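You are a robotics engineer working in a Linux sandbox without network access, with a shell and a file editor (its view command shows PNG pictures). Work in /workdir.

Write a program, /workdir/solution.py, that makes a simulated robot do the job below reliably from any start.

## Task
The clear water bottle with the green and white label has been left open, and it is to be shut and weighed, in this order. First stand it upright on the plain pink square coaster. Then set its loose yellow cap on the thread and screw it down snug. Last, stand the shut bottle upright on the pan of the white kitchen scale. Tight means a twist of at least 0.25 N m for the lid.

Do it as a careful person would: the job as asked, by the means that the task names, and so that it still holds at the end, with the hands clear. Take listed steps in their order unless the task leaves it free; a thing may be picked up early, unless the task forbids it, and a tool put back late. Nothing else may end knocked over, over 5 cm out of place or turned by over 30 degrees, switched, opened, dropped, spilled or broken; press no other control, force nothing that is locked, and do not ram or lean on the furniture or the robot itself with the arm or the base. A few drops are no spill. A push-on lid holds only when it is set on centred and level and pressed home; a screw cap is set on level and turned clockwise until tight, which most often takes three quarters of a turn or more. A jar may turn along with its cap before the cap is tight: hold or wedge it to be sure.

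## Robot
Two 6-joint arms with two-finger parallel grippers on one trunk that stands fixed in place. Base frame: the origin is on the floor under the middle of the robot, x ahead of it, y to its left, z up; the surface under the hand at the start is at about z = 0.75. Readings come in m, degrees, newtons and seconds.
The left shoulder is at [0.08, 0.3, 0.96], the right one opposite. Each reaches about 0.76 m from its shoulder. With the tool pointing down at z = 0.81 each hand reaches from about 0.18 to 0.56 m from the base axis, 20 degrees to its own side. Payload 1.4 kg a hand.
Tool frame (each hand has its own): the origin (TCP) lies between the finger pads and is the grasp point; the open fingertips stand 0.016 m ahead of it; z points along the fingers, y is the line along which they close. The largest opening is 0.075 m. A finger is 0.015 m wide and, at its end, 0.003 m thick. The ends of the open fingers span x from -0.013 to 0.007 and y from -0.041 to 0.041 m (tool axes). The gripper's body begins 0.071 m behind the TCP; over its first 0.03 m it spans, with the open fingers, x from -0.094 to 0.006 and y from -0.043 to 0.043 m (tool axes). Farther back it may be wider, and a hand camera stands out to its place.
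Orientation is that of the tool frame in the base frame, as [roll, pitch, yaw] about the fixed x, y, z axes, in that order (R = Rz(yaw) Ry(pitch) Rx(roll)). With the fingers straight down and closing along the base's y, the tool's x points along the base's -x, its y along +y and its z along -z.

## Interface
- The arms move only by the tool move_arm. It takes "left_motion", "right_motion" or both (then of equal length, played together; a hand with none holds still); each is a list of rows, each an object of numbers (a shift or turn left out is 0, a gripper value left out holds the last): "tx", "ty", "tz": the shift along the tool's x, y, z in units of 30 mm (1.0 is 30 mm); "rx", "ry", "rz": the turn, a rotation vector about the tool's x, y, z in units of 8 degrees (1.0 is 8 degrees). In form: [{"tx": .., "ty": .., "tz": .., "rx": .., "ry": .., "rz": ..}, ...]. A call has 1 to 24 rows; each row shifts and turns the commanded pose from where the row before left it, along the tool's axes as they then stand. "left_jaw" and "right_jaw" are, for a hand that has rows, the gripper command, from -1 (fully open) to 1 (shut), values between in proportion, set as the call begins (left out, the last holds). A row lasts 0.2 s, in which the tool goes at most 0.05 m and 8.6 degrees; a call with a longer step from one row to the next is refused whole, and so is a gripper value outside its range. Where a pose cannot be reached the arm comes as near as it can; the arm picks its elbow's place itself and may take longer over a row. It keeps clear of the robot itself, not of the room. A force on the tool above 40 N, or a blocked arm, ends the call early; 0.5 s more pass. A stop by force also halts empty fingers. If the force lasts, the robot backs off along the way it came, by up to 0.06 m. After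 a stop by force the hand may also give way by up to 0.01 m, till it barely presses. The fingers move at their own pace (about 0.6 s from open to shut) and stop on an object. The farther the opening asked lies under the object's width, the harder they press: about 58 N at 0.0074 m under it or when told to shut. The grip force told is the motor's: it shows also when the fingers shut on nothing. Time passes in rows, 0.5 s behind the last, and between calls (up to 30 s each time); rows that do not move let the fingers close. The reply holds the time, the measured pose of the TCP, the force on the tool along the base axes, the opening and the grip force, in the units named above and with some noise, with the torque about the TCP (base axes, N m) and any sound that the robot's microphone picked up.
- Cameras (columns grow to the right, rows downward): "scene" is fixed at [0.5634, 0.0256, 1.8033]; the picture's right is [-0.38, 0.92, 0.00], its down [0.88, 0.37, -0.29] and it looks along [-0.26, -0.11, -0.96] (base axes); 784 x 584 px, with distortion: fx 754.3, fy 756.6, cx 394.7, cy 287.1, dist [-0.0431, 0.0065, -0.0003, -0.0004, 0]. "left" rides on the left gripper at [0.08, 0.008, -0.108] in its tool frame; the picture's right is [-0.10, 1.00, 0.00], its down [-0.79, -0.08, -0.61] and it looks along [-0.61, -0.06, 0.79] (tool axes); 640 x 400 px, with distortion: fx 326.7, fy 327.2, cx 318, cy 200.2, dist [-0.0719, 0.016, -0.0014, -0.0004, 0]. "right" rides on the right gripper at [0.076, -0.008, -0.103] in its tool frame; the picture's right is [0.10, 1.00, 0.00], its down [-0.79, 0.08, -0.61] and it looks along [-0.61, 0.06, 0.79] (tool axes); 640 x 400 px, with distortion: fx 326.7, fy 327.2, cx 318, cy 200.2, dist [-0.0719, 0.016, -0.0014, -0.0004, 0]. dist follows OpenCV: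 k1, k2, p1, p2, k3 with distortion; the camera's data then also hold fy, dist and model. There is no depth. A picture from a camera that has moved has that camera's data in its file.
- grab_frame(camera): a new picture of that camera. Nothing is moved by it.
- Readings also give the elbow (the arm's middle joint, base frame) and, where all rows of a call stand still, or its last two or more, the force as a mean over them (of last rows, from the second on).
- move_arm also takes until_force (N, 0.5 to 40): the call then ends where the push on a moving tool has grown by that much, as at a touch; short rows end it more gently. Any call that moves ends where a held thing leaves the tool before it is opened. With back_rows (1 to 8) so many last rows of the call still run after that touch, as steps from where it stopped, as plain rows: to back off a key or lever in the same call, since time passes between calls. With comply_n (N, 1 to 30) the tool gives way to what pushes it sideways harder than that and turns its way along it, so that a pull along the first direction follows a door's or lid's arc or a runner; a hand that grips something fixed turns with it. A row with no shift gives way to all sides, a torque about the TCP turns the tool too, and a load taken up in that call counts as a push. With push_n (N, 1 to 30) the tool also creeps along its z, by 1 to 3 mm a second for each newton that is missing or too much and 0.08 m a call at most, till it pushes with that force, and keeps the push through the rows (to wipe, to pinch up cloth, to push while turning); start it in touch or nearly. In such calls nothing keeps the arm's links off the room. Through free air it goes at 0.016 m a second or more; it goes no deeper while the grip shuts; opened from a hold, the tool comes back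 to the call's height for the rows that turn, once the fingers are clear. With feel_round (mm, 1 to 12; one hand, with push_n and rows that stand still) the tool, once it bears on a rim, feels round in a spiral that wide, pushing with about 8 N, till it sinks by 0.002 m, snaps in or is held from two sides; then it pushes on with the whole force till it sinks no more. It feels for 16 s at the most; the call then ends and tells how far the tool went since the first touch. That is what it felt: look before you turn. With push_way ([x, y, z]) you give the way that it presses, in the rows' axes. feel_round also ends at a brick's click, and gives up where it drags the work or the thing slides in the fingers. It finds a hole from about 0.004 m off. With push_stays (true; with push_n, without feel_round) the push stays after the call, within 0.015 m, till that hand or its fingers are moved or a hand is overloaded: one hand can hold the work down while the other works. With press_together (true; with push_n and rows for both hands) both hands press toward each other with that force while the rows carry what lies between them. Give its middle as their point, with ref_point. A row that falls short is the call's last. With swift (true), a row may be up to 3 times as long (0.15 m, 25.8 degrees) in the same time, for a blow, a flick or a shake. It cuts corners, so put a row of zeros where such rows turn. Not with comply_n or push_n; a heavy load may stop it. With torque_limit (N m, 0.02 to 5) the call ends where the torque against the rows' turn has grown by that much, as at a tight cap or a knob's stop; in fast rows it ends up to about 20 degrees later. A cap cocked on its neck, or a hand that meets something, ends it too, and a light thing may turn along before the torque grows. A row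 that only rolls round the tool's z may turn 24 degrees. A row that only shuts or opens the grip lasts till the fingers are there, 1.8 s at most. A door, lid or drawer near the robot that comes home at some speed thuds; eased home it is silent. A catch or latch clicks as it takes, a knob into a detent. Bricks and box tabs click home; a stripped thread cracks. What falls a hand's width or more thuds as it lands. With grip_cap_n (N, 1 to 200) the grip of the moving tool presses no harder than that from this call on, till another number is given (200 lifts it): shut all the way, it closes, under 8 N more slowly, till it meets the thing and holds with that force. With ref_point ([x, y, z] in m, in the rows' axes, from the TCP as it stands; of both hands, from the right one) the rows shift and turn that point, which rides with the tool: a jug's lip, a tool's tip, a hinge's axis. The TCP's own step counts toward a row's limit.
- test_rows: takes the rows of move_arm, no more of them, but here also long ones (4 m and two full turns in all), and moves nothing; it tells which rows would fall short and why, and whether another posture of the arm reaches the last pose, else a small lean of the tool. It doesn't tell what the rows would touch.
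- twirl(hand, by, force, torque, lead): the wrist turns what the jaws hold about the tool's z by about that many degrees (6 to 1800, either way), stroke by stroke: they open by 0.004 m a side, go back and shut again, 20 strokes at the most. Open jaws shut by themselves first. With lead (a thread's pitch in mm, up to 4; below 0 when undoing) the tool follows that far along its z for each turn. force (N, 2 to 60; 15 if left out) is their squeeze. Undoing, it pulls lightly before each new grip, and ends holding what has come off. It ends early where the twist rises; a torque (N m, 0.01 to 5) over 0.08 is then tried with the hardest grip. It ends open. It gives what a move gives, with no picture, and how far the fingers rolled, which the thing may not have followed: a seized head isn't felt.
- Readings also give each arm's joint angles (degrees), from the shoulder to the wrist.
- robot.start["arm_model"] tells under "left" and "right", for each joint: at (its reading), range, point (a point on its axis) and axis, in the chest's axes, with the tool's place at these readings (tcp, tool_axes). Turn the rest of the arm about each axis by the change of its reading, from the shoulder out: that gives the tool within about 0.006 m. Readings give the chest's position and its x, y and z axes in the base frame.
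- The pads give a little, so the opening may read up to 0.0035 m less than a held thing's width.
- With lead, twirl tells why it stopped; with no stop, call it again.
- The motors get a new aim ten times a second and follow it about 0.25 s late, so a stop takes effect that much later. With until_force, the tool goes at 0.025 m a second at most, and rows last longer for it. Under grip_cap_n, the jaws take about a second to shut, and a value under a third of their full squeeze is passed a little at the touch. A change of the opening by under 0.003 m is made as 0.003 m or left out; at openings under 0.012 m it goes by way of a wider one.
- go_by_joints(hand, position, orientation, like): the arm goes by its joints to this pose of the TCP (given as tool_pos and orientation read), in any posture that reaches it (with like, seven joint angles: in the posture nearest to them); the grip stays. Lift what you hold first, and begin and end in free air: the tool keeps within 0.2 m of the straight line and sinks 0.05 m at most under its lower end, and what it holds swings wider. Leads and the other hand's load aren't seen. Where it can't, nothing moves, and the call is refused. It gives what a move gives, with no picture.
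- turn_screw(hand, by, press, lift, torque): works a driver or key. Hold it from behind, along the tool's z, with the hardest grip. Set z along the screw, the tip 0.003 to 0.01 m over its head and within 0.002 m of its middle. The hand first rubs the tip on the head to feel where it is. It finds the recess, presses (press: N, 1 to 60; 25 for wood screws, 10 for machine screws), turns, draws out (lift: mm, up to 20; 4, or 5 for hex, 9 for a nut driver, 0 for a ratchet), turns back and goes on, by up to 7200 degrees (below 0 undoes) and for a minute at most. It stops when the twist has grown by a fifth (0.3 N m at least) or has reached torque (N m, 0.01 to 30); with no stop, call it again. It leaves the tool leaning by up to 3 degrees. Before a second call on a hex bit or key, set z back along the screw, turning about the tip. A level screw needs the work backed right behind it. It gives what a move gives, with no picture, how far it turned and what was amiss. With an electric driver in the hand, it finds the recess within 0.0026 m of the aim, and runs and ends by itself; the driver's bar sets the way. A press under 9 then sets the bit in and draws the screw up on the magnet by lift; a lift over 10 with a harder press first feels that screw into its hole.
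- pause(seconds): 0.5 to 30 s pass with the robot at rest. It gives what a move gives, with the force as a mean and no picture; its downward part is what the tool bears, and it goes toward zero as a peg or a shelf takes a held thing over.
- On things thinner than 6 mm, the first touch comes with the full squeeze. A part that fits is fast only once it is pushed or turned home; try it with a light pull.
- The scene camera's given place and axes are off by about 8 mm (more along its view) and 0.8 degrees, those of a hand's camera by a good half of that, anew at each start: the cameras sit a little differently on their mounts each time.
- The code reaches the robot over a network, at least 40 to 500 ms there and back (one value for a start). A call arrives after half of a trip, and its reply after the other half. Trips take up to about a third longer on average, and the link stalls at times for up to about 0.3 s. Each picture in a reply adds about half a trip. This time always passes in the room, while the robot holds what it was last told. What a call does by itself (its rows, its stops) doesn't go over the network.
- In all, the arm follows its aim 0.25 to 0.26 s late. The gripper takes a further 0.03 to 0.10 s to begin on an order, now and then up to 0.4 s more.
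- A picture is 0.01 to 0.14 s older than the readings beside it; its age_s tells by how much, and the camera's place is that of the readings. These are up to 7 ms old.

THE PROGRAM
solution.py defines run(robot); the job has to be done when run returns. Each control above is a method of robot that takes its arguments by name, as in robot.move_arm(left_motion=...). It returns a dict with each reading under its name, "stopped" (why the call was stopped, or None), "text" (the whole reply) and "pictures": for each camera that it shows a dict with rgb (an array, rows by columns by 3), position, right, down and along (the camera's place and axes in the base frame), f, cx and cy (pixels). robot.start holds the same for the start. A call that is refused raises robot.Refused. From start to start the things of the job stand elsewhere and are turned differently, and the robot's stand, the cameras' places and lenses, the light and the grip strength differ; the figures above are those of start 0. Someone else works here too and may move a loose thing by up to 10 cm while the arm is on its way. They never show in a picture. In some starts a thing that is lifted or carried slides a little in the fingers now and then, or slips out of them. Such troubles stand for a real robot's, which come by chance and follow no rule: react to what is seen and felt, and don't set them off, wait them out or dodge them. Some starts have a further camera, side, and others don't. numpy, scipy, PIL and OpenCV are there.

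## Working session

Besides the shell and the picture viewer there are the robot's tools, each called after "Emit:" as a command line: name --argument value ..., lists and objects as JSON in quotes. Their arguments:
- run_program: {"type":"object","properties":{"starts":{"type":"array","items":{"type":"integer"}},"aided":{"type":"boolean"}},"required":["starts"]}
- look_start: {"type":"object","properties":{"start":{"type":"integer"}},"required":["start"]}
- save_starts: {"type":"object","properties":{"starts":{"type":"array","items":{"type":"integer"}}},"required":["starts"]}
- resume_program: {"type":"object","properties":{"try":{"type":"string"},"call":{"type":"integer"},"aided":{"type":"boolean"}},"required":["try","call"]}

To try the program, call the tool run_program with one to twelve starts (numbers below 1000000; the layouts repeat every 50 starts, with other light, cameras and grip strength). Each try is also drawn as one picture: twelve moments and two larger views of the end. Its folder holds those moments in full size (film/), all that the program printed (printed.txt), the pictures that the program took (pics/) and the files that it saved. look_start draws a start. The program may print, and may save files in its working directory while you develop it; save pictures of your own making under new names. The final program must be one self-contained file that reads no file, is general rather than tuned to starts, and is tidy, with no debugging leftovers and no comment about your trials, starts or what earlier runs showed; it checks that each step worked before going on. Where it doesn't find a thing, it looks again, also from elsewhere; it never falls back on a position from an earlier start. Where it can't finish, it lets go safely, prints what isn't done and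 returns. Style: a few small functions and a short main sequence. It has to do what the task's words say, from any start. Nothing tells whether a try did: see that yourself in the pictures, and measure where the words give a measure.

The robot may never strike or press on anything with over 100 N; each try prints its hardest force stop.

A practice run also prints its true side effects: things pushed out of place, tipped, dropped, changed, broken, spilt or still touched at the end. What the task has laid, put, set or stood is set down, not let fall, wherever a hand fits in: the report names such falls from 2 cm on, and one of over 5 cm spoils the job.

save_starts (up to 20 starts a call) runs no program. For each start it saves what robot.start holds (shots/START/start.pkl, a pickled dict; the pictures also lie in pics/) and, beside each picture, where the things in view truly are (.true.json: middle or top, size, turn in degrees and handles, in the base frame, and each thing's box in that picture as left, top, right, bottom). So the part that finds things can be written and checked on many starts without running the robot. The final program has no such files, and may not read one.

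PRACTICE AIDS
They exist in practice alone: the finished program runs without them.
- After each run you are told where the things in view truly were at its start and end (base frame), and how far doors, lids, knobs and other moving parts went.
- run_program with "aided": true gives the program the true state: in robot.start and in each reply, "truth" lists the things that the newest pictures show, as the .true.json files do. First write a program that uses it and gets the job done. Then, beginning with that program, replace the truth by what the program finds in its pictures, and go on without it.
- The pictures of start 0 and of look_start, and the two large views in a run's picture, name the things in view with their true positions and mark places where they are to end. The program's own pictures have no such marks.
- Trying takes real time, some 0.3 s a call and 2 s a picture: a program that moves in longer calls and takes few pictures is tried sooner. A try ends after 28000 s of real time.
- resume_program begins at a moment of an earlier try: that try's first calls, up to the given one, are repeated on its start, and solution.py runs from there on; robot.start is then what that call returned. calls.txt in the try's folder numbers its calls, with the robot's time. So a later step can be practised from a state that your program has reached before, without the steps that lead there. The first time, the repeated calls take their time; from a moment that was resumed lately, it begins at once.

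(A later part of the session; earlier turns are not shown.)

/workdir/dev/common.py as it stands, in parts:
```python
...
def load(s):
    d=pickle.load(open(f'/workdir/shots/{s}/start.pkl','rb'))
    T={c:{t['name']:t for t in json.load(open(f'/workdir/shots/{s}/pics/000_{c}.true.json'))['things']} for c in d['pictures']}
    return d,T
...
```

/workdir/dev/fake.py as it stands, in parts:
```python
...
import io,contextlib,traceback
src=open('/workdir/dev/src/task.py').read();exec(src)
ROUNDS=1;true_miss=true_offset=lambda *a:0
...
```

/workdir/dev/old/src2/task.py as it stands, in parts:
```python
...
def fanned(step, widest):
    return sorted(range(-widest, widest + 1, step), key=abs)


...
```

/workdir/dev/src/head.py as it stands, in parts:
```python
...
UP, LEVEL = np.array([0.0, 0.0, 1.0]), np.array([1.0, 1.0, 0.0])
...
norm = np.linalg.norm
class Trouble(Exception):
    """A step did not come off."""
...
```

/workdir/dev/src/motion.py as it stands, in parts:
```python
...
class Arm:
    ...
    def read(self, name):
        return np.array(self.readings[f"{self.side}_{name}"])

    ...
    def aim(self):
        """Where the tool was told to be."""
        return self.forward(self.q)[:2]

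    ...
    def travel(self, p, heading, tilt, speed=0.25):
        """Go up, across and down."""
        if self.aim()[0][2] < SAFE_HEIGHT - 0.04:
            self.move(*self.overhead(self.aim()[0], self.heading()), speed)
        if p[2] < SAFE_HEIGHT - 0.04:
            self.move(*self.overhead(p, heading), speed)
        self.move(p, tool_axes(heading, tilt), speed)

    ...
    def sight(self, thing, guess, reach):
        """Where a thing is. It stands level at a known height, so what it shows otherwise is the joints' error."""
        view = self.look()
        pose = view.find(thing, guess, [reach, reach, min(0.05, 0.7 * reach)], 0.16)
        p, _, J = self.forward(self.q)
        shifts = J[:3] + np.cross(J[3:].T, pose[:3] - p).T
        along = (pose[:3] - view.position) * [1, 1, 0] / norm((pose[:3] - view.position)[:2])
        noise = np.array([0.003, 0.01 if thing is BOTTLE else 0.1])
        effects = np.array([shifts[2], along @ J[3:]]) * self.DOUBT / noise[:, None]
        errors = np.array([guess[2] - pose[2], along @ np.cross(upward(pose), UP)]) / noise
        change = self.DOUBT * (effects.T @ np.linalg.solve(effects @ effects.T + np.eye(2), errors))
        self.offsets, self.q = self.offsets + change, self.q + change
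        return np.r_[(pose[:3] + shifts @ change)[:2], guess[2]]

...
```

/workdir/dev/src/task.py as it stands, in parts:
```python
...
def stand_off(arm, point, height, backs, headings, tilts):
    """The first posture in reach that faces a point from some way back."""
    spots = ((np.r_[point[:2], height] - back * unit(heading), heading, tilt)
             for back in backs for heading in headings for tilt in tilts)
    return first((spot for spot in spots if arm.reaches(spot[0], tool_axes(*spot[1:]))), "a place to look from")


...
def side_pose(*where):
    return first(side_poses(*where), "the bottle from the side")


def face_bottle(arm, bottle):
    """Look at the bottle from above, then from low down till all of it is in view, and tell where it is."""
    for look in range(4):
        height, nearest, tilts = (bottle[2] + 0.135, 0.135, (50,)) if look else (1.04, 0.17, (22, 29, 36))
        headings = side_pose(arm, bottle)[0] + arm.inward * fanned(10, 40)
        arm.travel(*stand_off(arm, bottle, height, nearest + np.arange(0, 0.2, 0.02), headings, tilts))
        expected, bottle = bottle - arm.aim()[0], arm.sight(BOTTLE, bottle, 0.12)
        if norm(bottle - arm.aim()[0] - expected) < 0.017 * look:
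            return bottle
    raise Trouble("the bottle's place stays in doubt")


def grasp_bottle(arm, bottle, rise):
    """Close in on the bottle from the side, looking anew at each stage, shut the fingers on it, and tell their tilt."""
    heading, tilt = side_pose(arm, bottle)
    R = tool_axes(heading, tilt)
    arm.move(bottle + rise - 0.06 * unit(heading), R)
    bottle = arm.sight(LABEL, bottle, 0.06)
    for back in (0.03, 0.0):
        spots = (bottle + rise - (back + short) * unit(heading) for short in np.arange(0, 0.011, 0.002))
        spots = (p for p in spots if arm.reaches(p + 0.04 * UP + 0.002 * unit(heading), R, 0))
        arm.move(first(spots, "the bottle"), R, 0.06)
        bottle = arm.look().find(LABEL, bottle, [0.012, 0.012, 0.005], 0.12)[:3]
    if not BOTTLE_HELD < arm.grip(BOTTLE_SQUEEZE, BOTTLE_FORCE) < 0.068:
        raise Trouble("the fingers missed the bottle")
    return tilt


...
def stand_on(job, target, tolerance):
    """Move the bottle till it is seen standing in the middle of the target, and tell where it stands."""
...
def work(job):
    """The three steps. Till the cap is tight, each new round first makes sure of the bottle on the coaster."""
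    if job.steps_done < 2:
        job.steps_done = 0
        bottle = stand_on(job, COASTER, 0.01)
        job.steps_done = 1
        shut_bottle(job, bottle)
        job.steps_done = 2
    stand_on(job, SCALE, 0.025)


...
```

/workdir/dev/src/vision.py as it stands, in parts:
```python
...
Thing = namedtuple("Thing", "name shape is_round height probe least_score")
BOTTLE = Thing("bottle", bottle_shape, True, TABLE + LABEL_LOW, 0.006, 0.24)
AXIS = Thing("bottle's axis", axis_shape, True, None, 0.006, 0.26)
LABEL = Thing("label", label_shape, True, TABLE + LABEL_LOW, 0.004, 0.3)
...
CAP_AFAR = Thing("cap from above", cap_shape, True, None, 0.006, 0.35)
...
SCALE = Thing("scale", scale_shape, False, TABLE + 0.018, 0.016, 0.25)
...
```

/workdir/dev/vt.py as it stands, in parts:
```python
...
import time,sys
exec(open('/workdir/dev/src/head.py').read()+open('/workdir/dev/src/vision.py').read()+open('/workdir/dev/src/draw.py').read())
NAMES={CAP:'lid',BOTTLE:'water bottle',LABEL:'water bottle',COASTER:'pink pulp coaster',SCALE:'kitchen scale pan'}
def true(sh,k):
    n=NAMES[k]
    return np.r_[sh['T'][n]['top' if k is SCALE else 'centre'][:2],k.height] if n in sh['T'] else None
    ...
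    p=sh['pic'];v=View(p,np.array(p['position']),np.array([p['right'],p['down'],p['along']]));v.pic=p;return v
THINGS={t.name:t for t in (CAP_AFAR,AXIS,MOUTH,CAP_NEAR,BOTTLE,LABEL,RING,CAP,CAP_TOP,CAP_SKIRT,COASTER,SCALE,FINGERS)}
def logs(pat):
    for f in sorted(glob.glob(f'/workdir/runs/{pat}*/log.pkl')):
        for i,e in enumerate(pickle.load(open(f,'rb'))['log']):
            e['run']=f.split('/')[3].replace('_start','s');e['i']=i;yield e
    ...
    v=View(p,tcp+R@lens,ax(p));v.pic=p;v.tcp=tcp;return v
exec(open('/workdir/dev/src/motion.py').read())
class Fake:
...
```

View /tmp/m.png

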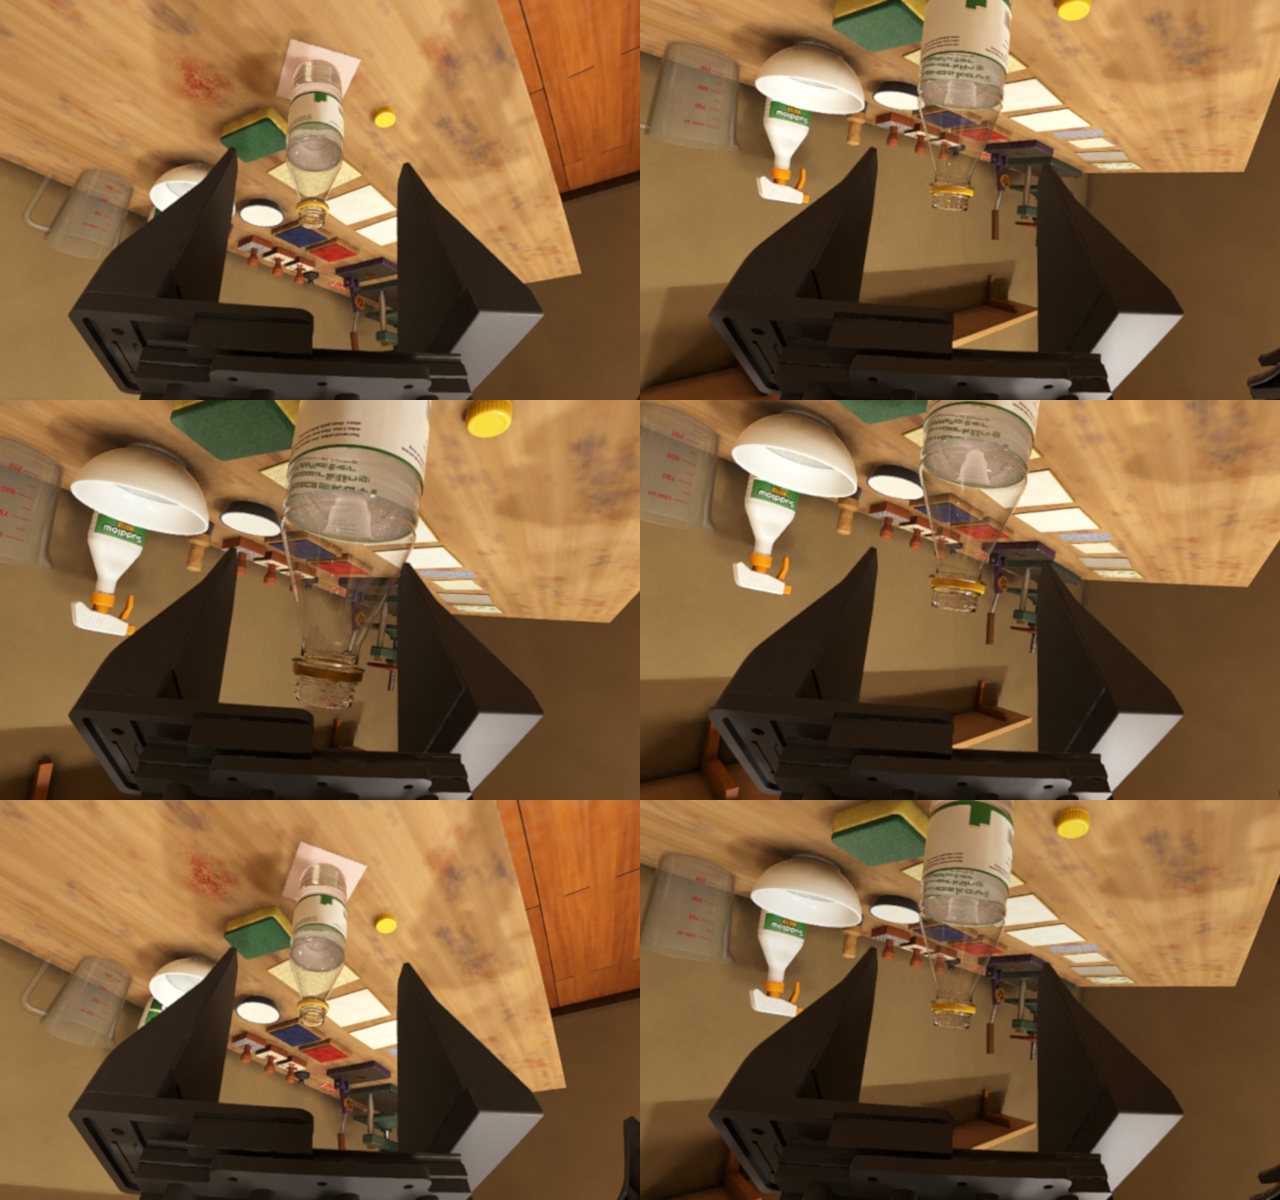

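```bash
cd /workdir/dev; cat src/debug.py | head -60; python3 - <<'EOF'
from vt import *
e=next(logs('035'));print({k:(type(v).__name__) for k,v in e.items()})
EOF
```

```text
import pickle,sys,traceback
np.set_printoptions(precision=1,suppress=True,linewidth=200)
LOG=[];IMS=[];STATE={'T':{}};MOVES=[]
NAMES={'cap from above':'lid',"bottle's axis":'water bottle','mouth':'water bottle','cap at the fingers':'lid','cap':'lid','cap on the bottle':'lid','cap in the hand':'lid','bottle':'water bottle','label':'water bottle','neck':'water bottle','coaster':'pink pulp coaster','scale':'kitchen scale pan'}
def true_offset(arm):
    T=STATE['T']
    if 'lid' in T and 'water bottle' in T: return turn([0,0,-np.radians(arm.heading())])@(np.array(T['water bottle']['centre'])+.0925*UP-T['lid']['centre'])*1e3,T['lid']['tilt'],T['water bottle']['tilt']
def _wrap():
    vi,vm,snd,run0=View.__init__,View.match,Arm.send,run
    def init(self,picture,*a):
        vi(self,picture,*a);self.pic=picture;self.args=a;self.cam=STATE.get('cam','')
    def match(self,thing,centre,reach,lean):
        s,pose=vm(self,thing,centre,reach,lean);T=STATE['T'];t=T.get(NAMES.get(thing.name));fn=sys._getframe(1)
        while fn.f_code.co_name in('find','sight','match'): fn=fn.f_back
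        err=''
        if t:
            c=np.array(t.get('centre') or t['top'],float)+UP*{"bottle's axis":-.045,'bottle':-.045,'label':-.045,'neck':.0925,'mouth':.0945}.get(thing.name,0);err=f"err{(pose[:3]-c)*1e3} tilt {t.get('tilt')}"
        print(f"{len(LOG):3d} {self.cam[:2]} {fn.f_code.co_name} {thing.name} {s:.2f} d{(pose[:3]-centre)*1e3} lean{np.degrees(pose[4:])} {err}")
        pic=dict(self.pic);pic['png']=cv2.imencode('.png',pic.pop('rgb'))[1]
        LOG.append(dict(pic=pic,args=self.args,cam=self.cam,fn=fn.f_code.co_name,thing=thing.name,centre=centre,reach=reach,lean=lean,score=s,pose=pose,T=dict(T),rd=STATE.get('rd')))
        IMS.append(draw(self,thing,pose,f"{len(LOG)-1} {self.cam[:2]} {thing.name} {s:.2f}",160))
        return s,pose
    def send(self,rows,**o):
        try: snd(self,rows,**o)
        finally:
            STATE['rd']={k:v for k,v in self.readings.items() if k not in('pictures','arm_model','truth')}
            for t in self.readings.get('truth',[]): STATE['T'][t['name']]=t
            qm=None
            MOVES.append(dict(side=self.side,q=self.q,qm=qm,lead=self.lead,load=self.load,J=self.forward(self.q)[2],rd=STATE['rd'],o=o,T=dict(STATE['T']),fn=[f.name for f in traceback.extract_stack()[-6:-1]]))
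            if self.load or 'grip_cap_n' in o or MOVES[-1]['fn'][-2]=='swing': print('    ',self.side[0],'t%.0f'%self.readings['time_s'],'lag',(self.pose()[0]-self.aim()[0])*1e3,np.degrees(rotvec(self.pose()[1]@self.aim()[1].T)),'gap %.1f'%(self.read('finger_gap')*1e3),'tz',self.read('torque')[2],[(n[:3],STATE['T'][n]['centre'][2],STATE['T'][n].get('tilt'),STATE['T'][n].get('yaw')) for n in('water bottle','lid') if n in STATE['T']])
            extra=[l for l in self.readings['text'].split('\n') if any(w in l.lower() for w in('sound','heard','thud','click','crack','short'))]
            if extra: print('TEXT',extra)
    class Proxy:
        def __init__(s,r): s.r=r
        def __getattr__(s,n): return getattr(s.r,n)
        def grab_frame(s,camera):
            d=s.r.grab_frame(camera=camera);STATE['cam']=camera
            for t in d.get('truth',[]): STATE['T'][t['name']]=t
            return d
    def run1(robot):
        for t in robot.start.get('truth',[]): STATE['T'][t['name']]=t
        try: run0(Proxy(robot))
        except Exception: print(traceback.format_exc()[-700:])
        pickle.dump(dict(log=LOG,moves=MOVES),open('log.pkl','wb'));sheet(IMS,10,'fits.png');print(' '*TAIL+'.')
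    View.__init__,View.match,Arm.send=init,match,send
    return run1
TAIL=2100
run=_wrap()
ROUNDS=4
_c2r,_fb=cap_to_ring,find_bottle
def cap_to_ring(arm,*a):
    o=_c2r(arm,*a);M=turn([0,0,-np.radians(arm.heading())]);print("OFFSET left",M@o*1e3,"both",M@o*1e3,"true",true_offset(arm));return o
def find_bottle(job,target):
    b=_fb(job,target);print("MISS",(job.places[target]-b)[:2]*1e3,true_miss(target));return b
def true_miss(target):
    T=STATE['T'];t=T.get(NAMES[target.name])
    if t and 'water bottle' in T: return (np.array(t.get('centre') or t['top'])-T['water bottle']['centre'])[:2]*1e3
{'pic': 'dict', 'args': 'tuple', 'cam': 'str', 'fn': 'str', 'thing': 'str', 'centre': 'ndarray', 'reach': 'float', 'lean': 'float', 'score': 'float32', 'pose': 'ndarray', 'T': 'dict', 'rd': 'NoneType', 'run': 'str', 'i': 'int'}
```

```bash
cd /workdir/runs/037_start138/pics; for f in 070 074 079 084 105 109 113; do python3 -c "
import json,sys;d=json.load(open('${f}_right.json'));print('$f',d['position'],d['along'])"; done
```

```text
070 [0.3225, -0.0454, 1.1156] [0.6156, 0.6789, -0.4001]
074 [0.3513, -0.0111, 0.9702] [0.668, 0.7432, 0.0375]
079 [0.4236, 0.0432, 0.9448] [0.6435, 0.764, -0.0468]
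084 [0.3901, 0.0241, 0.9717] [0.6482, 0.7607, 0.0346]
105 [0.3232, -0.0577, 1.1182] [0.5903, 0.6822, -0.4313]
109 [0.3586, -0.0116, 0.966] [0.6535, 0.7569, -0.0022]
113 [0.3277, -0.0346, 0.9633] [0.6615, 0.7498, 0.0071]
```

```bash
cd /workdir/dev; python3 - <<'EOF'
from vt import *
np.set_printoptions(precision=1,suppress=True,linewidth=200)
rows=[]
for pat in ('033','034','035','036'):
  for e in logs(pat):
    if e['fn'] in('face_bottle','cap_to_ring') and e['thing'] in('bottle',"bottle's axis"):
        pos,ax=e['args'];p=e['pic']
        if ax[2][2]<-0.25: continue
        K=np.array([[p['f'],0,p['cx']],[0,p['fy'],p['cy']],[0,0,1]])
        c=e['pose'][:3];d=(pos-c)*LEVEL;d/=norm(d)
        def px(x): u=K@ax@(x-pos);return u[1]/u[2]
        t=e['T']['water bottle'];err=(c-(np.array(t['centre'])-.045*UP))*1e3
        rows.append((e['run'],e['i'],e['fn'],px(c+.032*d),px(c+.1375*UP),px(c+.17*UP),e['score'],norm(err),norm((pos-c)[:2])))
for fn in('face_bottle','cap_to_ring'):
    A=np.array([r[3:] for r in rows if r[2]==fn]);print(fn,len(A))
    for j,n in enumerate(('foot row','ring row','cap row','score*100','err','dist')): print('  ',n,np.percentile(A[:,j]*(100 if j in(3,5) else 1),[0,5,25,50,75,95,100]))
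for r in rows:
    if r[2]=='face_bottle' and r[3]<8: print(r[0],r[1],np.array(r[3:])*[1,1,1,100,1,100])
EOF
```

```text
face_bottle 124
   foot row [-37.6  17.6  26.2  33.4  40.5  47.5  94.7]
   ring row [184.7 206.7 214.4 223.5 230.8 242.1 245.8]
   cap row [230.6 246.3 254.  264.5 272.4 284.1 291.8]
   score*100 [25.  42.6 48.5 53.3 56.2 59.9 61.1]
   err [  3.4   5.2  12.4  18.1  24.4  32.1 109.5]
   dist [23.1 24.5 25.5 26.2 26.8 27.7 36.2]
cap_to_ring 148
   foot row [-44.   16.5  31.4  36.4  41.   45.2  64.8]
   ring row [186.9 206.8 214.3 225.  233.2 237.1 241. ]
   cap row [234.1 245.8 253.2 266.5 275.7 281.  285.9]
   score*100 [12.9 47.7 50.7 52.9 55.8 60.  60.4]
   err [ 2.5  4.3  6.3  7.3 11.9 15.2 20.8]
   dist [22.5 24.7 25.3 26.  26.6 28.1 28.3]
034s38 30 [-37.6 184.7 230.6  25.   24.3  23.1]
035s38 37 [-24.8 194.8 240.7  28.7  19.3  23.2]
035s78 6 [  0.7 208.4 252.2  50.7   5.9  24.4]
```

```bash
cd /workdir/dev; grep -n "face_bottle" ../runs/034_start38/printed.txt ../runs/035_start38/printed.txt | cut -c1-190; cat pick.py; python3 pick.py 034s38:29,30 035s38:36,37,38
```

```text
../runs/034_start38/printed.txt:9:  5 ri face_bottle bottle 0.39 d[  8.1  33.8 -12. ] lean[6.1 5.6] err[ 25.5  27.3 -11.5] tilt 0
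../runs/034_start38/printed.txt:10:  6 ri face_bottle bottle 0.45 d[-30.3 -14.8  31.3] lean[-0.1 -2.4] err[ 3.2 20.2 31.8] tilt 0
../runs/034_start38/printed.txt:17:  9 ri face_bottle bottle 0.37 d[  0.1   5.  -19.5] lean[4.8 4.4] err[  6.4  12.9 -19. ] tilt 0
../runs/034_start38/printed.txt:18: 10 ri face_bottle bottle 0.47 d[-20.6 -10.2  22.9] lean[-0.8 -1.9] err[-0.4 16.1 23.4] tilt 0
../runs/034_start38/printed.txt:48: 29 ri face_bottle bottle 0.42 d[-22.5  17.3 -21.6] lean[4.6 5.5] err[ -3.7  11.4 -21.1] tilt 0
../runs/034_start38/printed.txt:49: 30 ri face_bottle bottle 0.25 d[-28.7 -23.6 -12.6] lean[ 0.8 -0.6] err[-21.    0.8 -12.1] tilt 0
../runs/034_start38/printed.txt:72: 44 ri face_bottle bottle 0.41 d[-0.5 34.9  6.2] lean[2.7 5.7] err[18.2 29.   6.7] tilt 0
../runs/034_start38/printed.txt:73: 45 ri face_bottle bottle 0.44 d[-17.8 -12.7  21.1] lean[ 1.6 -1.3] err[-8.  18.2 21.6] tilt 0
../runs/034_start38/printed.txt:164: 78 ri face_bottle bottle 0.45 d[-27.9  14.  -15. ] lean[3.2 4.5] err[ -8.9   9.3 -16.5] tilt 0
../runs/034_start38/printed.txt:165: 79 ri face_bottle bottle 0.31 d[58.4 73.3 17.1] lean[8.  4.9] err[56.  92.8 15.6] tilt 0
../runs/035_start38/printed.txt:9:  5 ri face_bottle bottle 0.38 d[ 2.2 29.4  0.7] lean[2.5 2.1] err[19.7 22.8  1.2] tilt 0
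../runs/035_start38/printed.txt:10:  6 ri face_bottle bottle 0.46 d[-21.1 -10.5  20.9] lean[ 1.6 -0.4] err[-1.6 11.7 21.4] tilt 0
../runs/035_start38/printed.txt:11:  7 ri face_bottle bottle 0.46 d[1.5 1.3 3.4] lean[2.5 1.4] err[-8.6  1.1  3.9] tilt 0
../runs/035_start38/printed.txt:26: 15 ri face_bottle bottle 0.39 d[-11.2  15.1 -35.6] lean[7.7 8.4] err[  5.9   8.9 -35.1] tilt 0
../runs/035_start38/printed.txt:27: 16 ri face_bottle bottle 0.46 d[-28.4 -19.7  29.5] lean[ 0.1 -1.2] err[ 1.4 17.8 30. ] tilt 0
../runs/035_start38/printed.txt:28: 17 ri face_bottle bottle 0.47 d[0.6 1.6 5.1] lean[2. 1.] err[-11.1   4.9   5.6] tilt 0
../runs/035_start38/printed.txt:58: 36 ri face_bottle bottle 0.42 d[-23.3  18.2 -24.4] lean[5.4 6.7] err[ -4.8  12.1 -23.9] tilt 0
../runs/035_start38/printed.txt:59: 37 ri face_bottle bottle 0.29 d[-26.6 -26.2  -4.1] lean[1.6 1.2] err[-18.9   1.2  -3.6] tilt 0
../runs/035_start38/printed.txt:60: 38 ri face_bottle bottle 0.40 d[13.5 14.4 25.4] lean[-0.1 -2.2] err[-2.7 16.5 25.9] tilt 0
../runs/035_start38/printed.txt:159: 79 ri face_bottle bottle 0.44 d[-27.4  10.5 -13.2] lean[2.7 4.5] err[ -8.8   5.5 -14.7] tilt 0
../runs/035_start38/printed.txt:160: 80 ri face_bottle bottle 0.45 d[-7.6 -9.2 11.1] lean[2.2 1.6] err[-12.6   7.1   9.6] tilt 0
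"""pick.py run:i,j,k ... : pictures of log entries (half size) with the fit drawn"""
import sys;sys.path.insert(0,'/workdir/dev')
from vt import *
def full(e,pose=None,z=.66):
    v=lview(e);thing=THINGS[e['thing']];pose=e['pose'] if pose is None else pose;p=v.pic
    K=np.array([[p['f'],0,p['cx']],[0,p['fy'],p['cy']],[0,0,1]]);im=cv2.undistort(p['rgb'],K,np.array(p['dist'],float))[...,::-1].copy()
    ray=pose[:3]-v.position;yaw=pose[3] if not thing.is_round else np.arctan2(-ray[1],-ray[0])
    up=upward(pose);side=np.cross(up,[np.cos(yaw),np.sin(yaw),0]);F=v.project@np.c_[np.cross(side,up),side,up,ray]
    for g in thing.shape(2*norm(ray)/v.focal,-ray[2]/norm(ray)):
        y=np.c_[g[1],np.ones(len(g[1]))]@F.T
        for q in y[:,:2]/y[:,2:]:
            if np.abs(q).max()<1e4: cv2.circle(im,tuple(int(x) for x in q.round()),2,(255,0,0),-1)
    im=im[::-1,::-1].copy() if im.shape[0]==400 else cv2.resize(im,(640,400))
    im=cv2.resize(im,None,fx=z,fy=z,interpolation=cv2.INTER_AREA);cv2.putText(im,f"{e['run']} {e['i']} {e['cam'][:1]} {e['score']:.2f}",(4,14),0,.5,(0,255,0),2);return im
if __name__=='__main__':
    ims=[]
    for a in sys.argv[1:]:
        r,ii=a.split(':');L=list(logs(r.replace('s','_start')+'/..' if 0 else r.replace('s','_start')));L=[e for e in L if e['run']==r]
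        ims+=[full(L[int(i)]) for i in ii.split(',')]
    sheet(ims,3)
```

View /tmp/m.png

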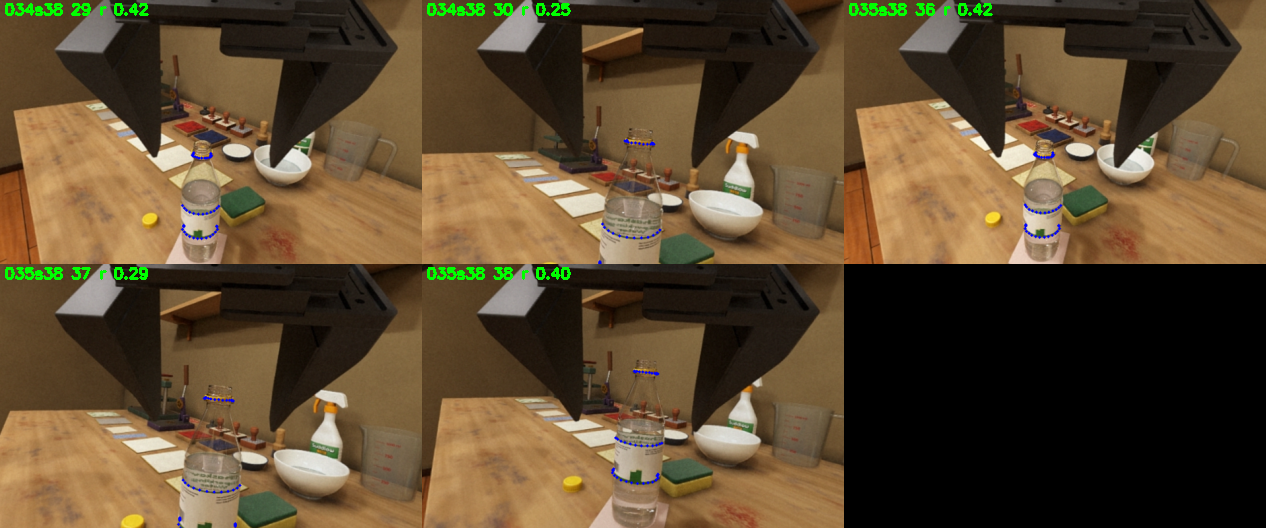

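```bash
cd /workdir/dev; python3 - <<'EOF'
from vt import *
np.set_printoptions(precision=1,suppress=True,linewidth=200)
G={}
for pat in ('031','032','033','034','035','036'):
  for e in logs(pat):
    if e['thing'] in('bottle','label') and 'water bottle' in e['T']:
        pos,ax=e['args'];t=e['T']['water bottle'];err=norm(e['pose'][:3]-(np.array(t['centre'])-.045*UP))*1e3
        G.setdefault((e['fn'],e['thing'],'high' if ax[2][2]<-.25 else 'low'),[]).append((e['score']*100,err,norm(e['pose'][:3]-e['centre'])*1e3,e['run'],e['i']))
for k,L in G.items():
    A=np.array([l[:3] for l in L]);print(k,len(A),'score',np.percentile(A[:,0],[0,2,5,25,50]),'err',np.percentile(A[:,1],[50,95,100]),'d',np.percentile(A[:,2],[50,95,100]))
    print('    lowest',[(round(l[0]),round(l[1]),l[3],l[4]) for l in sorted(L)[:7]])
EOF
```

```text
('face_bottle', 'bottle', 'high') 121 score [26.8 29.8 31.6 36.3 39.3] err [22.7 34.9 40.3] d [ 25.2  86.  119.8]
    lowest [(27, 11, '036s66', 116), (29, 15, '034s29', 28), (29, 30, '032s17', 29), (30, 26, '036s61', 76), (31, 37, '036s61', 5), (32, 19, '032s7', 31), (32, 28, '036s50', 107)]
('face_bottle', 'bottle', 'low') 148 score [25.  37.5 42.  48.3 52.6] err [ 18.4  31.9 109.5] d [16.4 36.  95.3]
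    lowest [(25, 24, '034s38', 30), (29, 19, '035s38', 37), (31, 110, '034s38', 79), (38, 25, '033s23', 27), (40, 31, '035s38', 38), (41, 26, '032s12', 173), (42, 12, '036s61', 32)]
('grasp_bottle', 'label', 'low') 381 score [32.  40.2 42.6 53.6 59.2] err [10.5 20.8 30.5] d [ 3.6 12.7 46.7]
    lowest [(32, 9, '033s20', 50), (36, 14, '033s19', 59), (36, 20, '033s26', 60), (36, 14, '034s29', 53), (37, 14, '033s19', 58), (37, 2, '032s7', 61), (37, 13, '035s63', 67)]
('label_in_hand', 'label', 'low') 458 score [41.2 43.2 45.8 53.2 59. ] err [10.2 20.1 27.9] d [ 9.9 16.5 23.2]
    lowest [(41, 13, '032s7', 17), (41, 6, '032s7', 79), (42, 7, '032s7', 20), (42, 6, '033s20', 14), (42, 4, '032s7', 78), (43, 7, '032s7', 23), (43, 7, '032s7', 26)]
('shut_bottle', 'bottle', 'high') 39 score [40.9 41.2 42.1 45.  47.6] err [ 9.3 19.7 34.6] d [14.  28.8 32.8]
    lowest [(41, 15, '034s30', 23), (41, 6, '036s66', 25), (42, 5, '032s9', 29), (43, 10, '035s72', 27), (43, 9, '036s50', 25), (44, 5, '032s10', 23), (44, 10, '033s24', 23)]
('survey', 'bottle', 'high') 2 score [39.2 39.2 39.2 39.3 39.4] err [17.5 22.4 23. ] d [139.3 227.9 237.8]
    lowest [(39, 12, '034s38', 8), (40, 23, '033s19', 74)]
('shut_bottle', 'bottle', 'low') 1 score [62.7 62.7 62.7 62.7 62.7] err [13.4 13.4 13.4] d [13.5 13.5 13.5]
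    lowest [(63, 13, '035s82', 24)]
```

```bash
cd /workdir/runs; for r in 033_* 034_* 035_* 036_*; do echo -n "$r "; grep MISS $r/printed.txt | tail -1; done | cut -c1-80; tail -32 037_start112/calls.txt | tr '\n' ';'; python3 - <<'EOF'
import json,glob
f=sorted(glob.glob('/workdir/shots/12/pics/*scene*.true.json'))[0]
for t in json.load(open(f)) if isinstance(json.load(open(f)),list) else json.load(open(f)).get('things',[]):
    if 'scale' in t['name'] or 'coaster' in t['name']: print(t)
EOF
```

```text
033_start19 MISS [-5.   0.8] [-6.  1.]
033_start20 MISS [11.7 -6.1] [10. -9.]
033_start21 MISS [ 6.4 -2.1] [ 5. -2.]
033_start23 MISS [ 2.1 -3.6] [ 1. -6.]
033_start24 MISS [ 9.4 -8.4] [11. -7.]
033_start26 MISS [ 4.2 -0.4] [ 4. -3.]
034_start29 MISS [ 2.6 -8.2] [  4. -11.]
034_start30 MISS [11.2 -3.2] [ 6. -3.]
034_start31 MISS [ 2.8 -5.9] [ 2. -9.]
034_start33 MISS [-15.  -10.1] [-17.  -8.]
034_start34 MISS [16.5 -2.3] [13. -2.]
034_start35 MISS [ 0.4 -3.5] [-1. -2.]
034_start36 MISS [-2.9 -0.9] [-3. -2.]
034_start38 MISS [ -23.5 -360.9] [ -23. -356.]
034_start39 MISS [ 3.7 -5.2] [ 3. -6.]
035_start38 MISS [ 4.7 -4.4] [ 2. -4.]
035_start39 MISS [ 4.6 -2. ] [ 5. -4.]
035_start52 MISS [-1.1 -5. ] [-1. -3.]
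035_start56 MISS [13.3 -3.3] [19. -3.]
035_start63 MISS [14.  -8.8] [15. -9.]
035_start72 MISS [ 5.1 -0.6] [ 2. -1.]
035_start75 MISS [ 2.4 -4. ] [ 1. -3.]
035_start77 MISS [-0.9  8.8] [-3. 12.]
035_start78 MISS [ 0.  -2.5] [ 0. -4.]
035_start82 MISS [-0.6 -3.9] [-1. -1.]
036_start50 MISS [ 5.8 -2. ] [ 5. -3.]
036_start53 MISS [25.2  0.1] [28.  1.]
036_start58 MISS [ 2.  -1.6] [ 0. -4.]
036_start61 MISS [ 3.6 -0.9] [ 3. -1.]
036_start66 MISS [10.4 -4.5] [11. -7.]
205 316.3 s move_arm;206 316.4 s grab_frame;207 318.4 s move_arm;208 318.5 s grab_frame;209 321.3 s move_arm;210 321.5 s grab_frame;211 324.1 s move_arm;212 324.2 s grab_frame;213 324.9 s grab_frame;214 331.1 s move_arm;215 331.3 s grab_frame;216 332.0 s grab_frame;217 338.6 s move_arm;218 338.7 s grab_frame;219 339.4 s grab_frame;220 345.8 s move_arm;221 345.9 s grab_frame;222 346.6 s grab_frame;223 349.4 s move_arm;224 349.5 s grab_frame;225 350.2 s grab_frame;226 351.3 s grab_frame;227 353.7 s move_arm;228 354.8 s move_arm;229 356.0 s move_arm;230 358.3 s move_arm;231 360.1 s move_arm;232 361.6 s move_arm;233 364.6 s move_arm;234 365.5 s go_by_joints;235 365.6 s grab_frame;236 366.3 s grab_frame;{'name': 'pink pulp coaster', 'centre': [0.45, 0.236, 0.751], 'size': [0.09, 0.09, 0.002], 'yaw': -91.0, 'tilt': 0, 'foot_top_z': [0.75, 0.752], 'box': [184, 249, 262, 316]}
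{'name': 'kitchen scale pan', 'top': [0.448, -0.116, 0.768], 'size': [0.146, 0.14], 'yaw': -90.0}
{'name': 'kitchen scale tare button', 'centre': [0.344, -0.171, 0.769], 'handles': [[0.344, -0.171, 0.771]], 'moves': 'slides', 'axis': [0.0, 0.0, -1.0], 'now': -0.0, 'shut_open': [0.0, 0.002], 'box': [492, 389, 507, 402]}
{'name': 'kitchen scale', 'centre': [0.43, -0.116, 0.759], 'size': [0.17, 0.22, 0.018], 'yaw': -90.0, 'tilt': 0, 'foot_top_z': [0.75, 0.768], 'box': [395, 250, 533, 415]}
```

```bash
cd /workdir/dev; python3 - <<'EOF'
def sub(path, pairs):
    s = open(path).read()
    for a, b in pairs:
        assert s.count(a) == 1, (path, a, s.count(a))
        s = s.replace(a, b)
    open(path, "w").write(s)
s=open("src/task.py").read()
a=s.index("def face_bottle"); b=s.index("def grasp_bottle")
sub("src/task.py", [(s[a:b], '''def look_from(arm, thing, bottle, height, backs, tilts):
    """Face the bottle, and tell its place and how far from the expected one the hand sees it."""
    headings = side_pose(arm, bottle)[0] + arm.inward * fanned(10, 40)
    arm.travel(*stand_off(arm, bottle, height, backs, headings, tilts))
    expected, bottle = bottle - arm.aim()[0], arm.sight(thing, bottle, 0.12)
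    return bottle, norm(bottle - arm.aim()[0] - expected)


def face_bottle(arm, bottle):
    """Look at the bottle from above, then from low down and ever nearer, and tell where it is."""
    low, backs = bottle[2] + 0.135, np.arange(0.135, 0.33, 0.02)
    bottle, _ = look_from(arm, BOTTLE, bottle, 1.04, backs + 0.035, (22, 29, 36))
    bottle, _ = look_from(arm, BOTTLE_NEAR, bottle, low, np.r_[0.175, 0.155, backs], (50,))
    for attempt in (1, 2, 3):
        bottle, surprise = look_from(arm, BOTTLE_NEAR, bottle, low, backs, (50,))
        if surprise < 0.017 * attempt:
            return bottle
    raise Trouble("the bottle's place stays in doubt")


'''), ("stand_on(job, SCALE, 0.025)", "stand_on(job, SCALE, 0.02)")])
sub("src/vision.py", [('''AXIS = Thing(''', '''BOTTLE_NEAR = Thing("bottle before the hand", bottle_shape, True, None, 0.006, 0.33)
AXIS = Thing(''')])
sub("src/motion.py", [("0.01 if thing is BOTTLE else 0.1", "0.1 if thing is LABEL else 0.01")])
sub("src/debug.py", [("NAMES={'cap from above'", "NAMES={'bottle before the hand':'water bottle','cap from above'"), ("""{"bottle's axis":-.045,""", """{'bottle before the hand':-.045,"bottle's axis":-.045,""")])
sub("vt.py", [("(CAP_AFAR,AXIS,", "(BOTTLE_NEAR,CAP_AFAR,AXIS,")])
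EOF
python3 fake.py 0.015 | tail; cat mk.sh; bash mk.sh; cat rep.py | head -30
```

```text
jitter 0.015

bash /workdir/dev/build.sh head.py vision.py motion.py task.py draw.py debug.py
"""rep.py prefix... : short report of runs"""
import sys,glob,re,pickle,numpy as np
np.set_printoptions(precision=1,suppress=True,linewidth=200)
for pre in sys.argv[1:]:
  for d in sorted(glob.glob(f'/workdir/runs/{pre}*')):
    t=open(d+'/printed.txt').read();t=re.sub(r' +',' ',t).replace('[ ','[').replace(' ]',']').replace('np.float64','')
    L=t.split('\n');print('==',d.split('/')[-1])
    n=0;last=''
    for l in L:
        m=re.match(r' ?(\d+) (le|ri|sc|si) ',l)
        if m: n=m.group(1);last=l
        if l.startswith(('Trouble','Not done','Traceback','  File','TEXT')) or 'Error' in l: print(f'  @{n}',l[:170]);
        elif l.startswith(('MISS','PLAN','SLIDE','NOTE')): print(f'  @{n}',re.sub(r'(\.\d)\d+',r'\1',l)[:120])
    off=[l for l in L if l.startswith('OFFSET')];print('  offsets',len(off),[l[l.index('both')+5:].replace('true (array(','T').replace(', ',' ') for l in off[-2:]],'regrips',sum(l.startswith('REGRIP') for l in L))
    try: D=pickle.load(open(d+'/log.pkl','rb'))
    except Exception as e: print('no log');continue
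    M=D['moves'];sw=[m for m in M if m['fn'][-2]=='swing' and m['rd']['left_finger_gap']<.04]
    print('  tz',' '.join('%d'%round(m['rd']['left_torque'][2]*100) for m in sw))
    print('  max tilt',max([m['T'].get('water bottle',{}).get('tilt') or 0 for m in M]),'lid',max([m['T'].get('lid',{}).get('tilt') or 0 for m in M]),'time',M[-1]['rd']['time_s'])
    lo={}
    for e in D['log']:
        k=e['fn'][:6]+':'+e['thing'].replace('cap on the bottle','top').replace('cap in the hand','skirt')[:5];lo[k]=min(lo.get(k,9),e['score'])
    print('  low',' '.join(f'{k}={v*100:.0f}' for k,v in lo.items() if v<.42))
```

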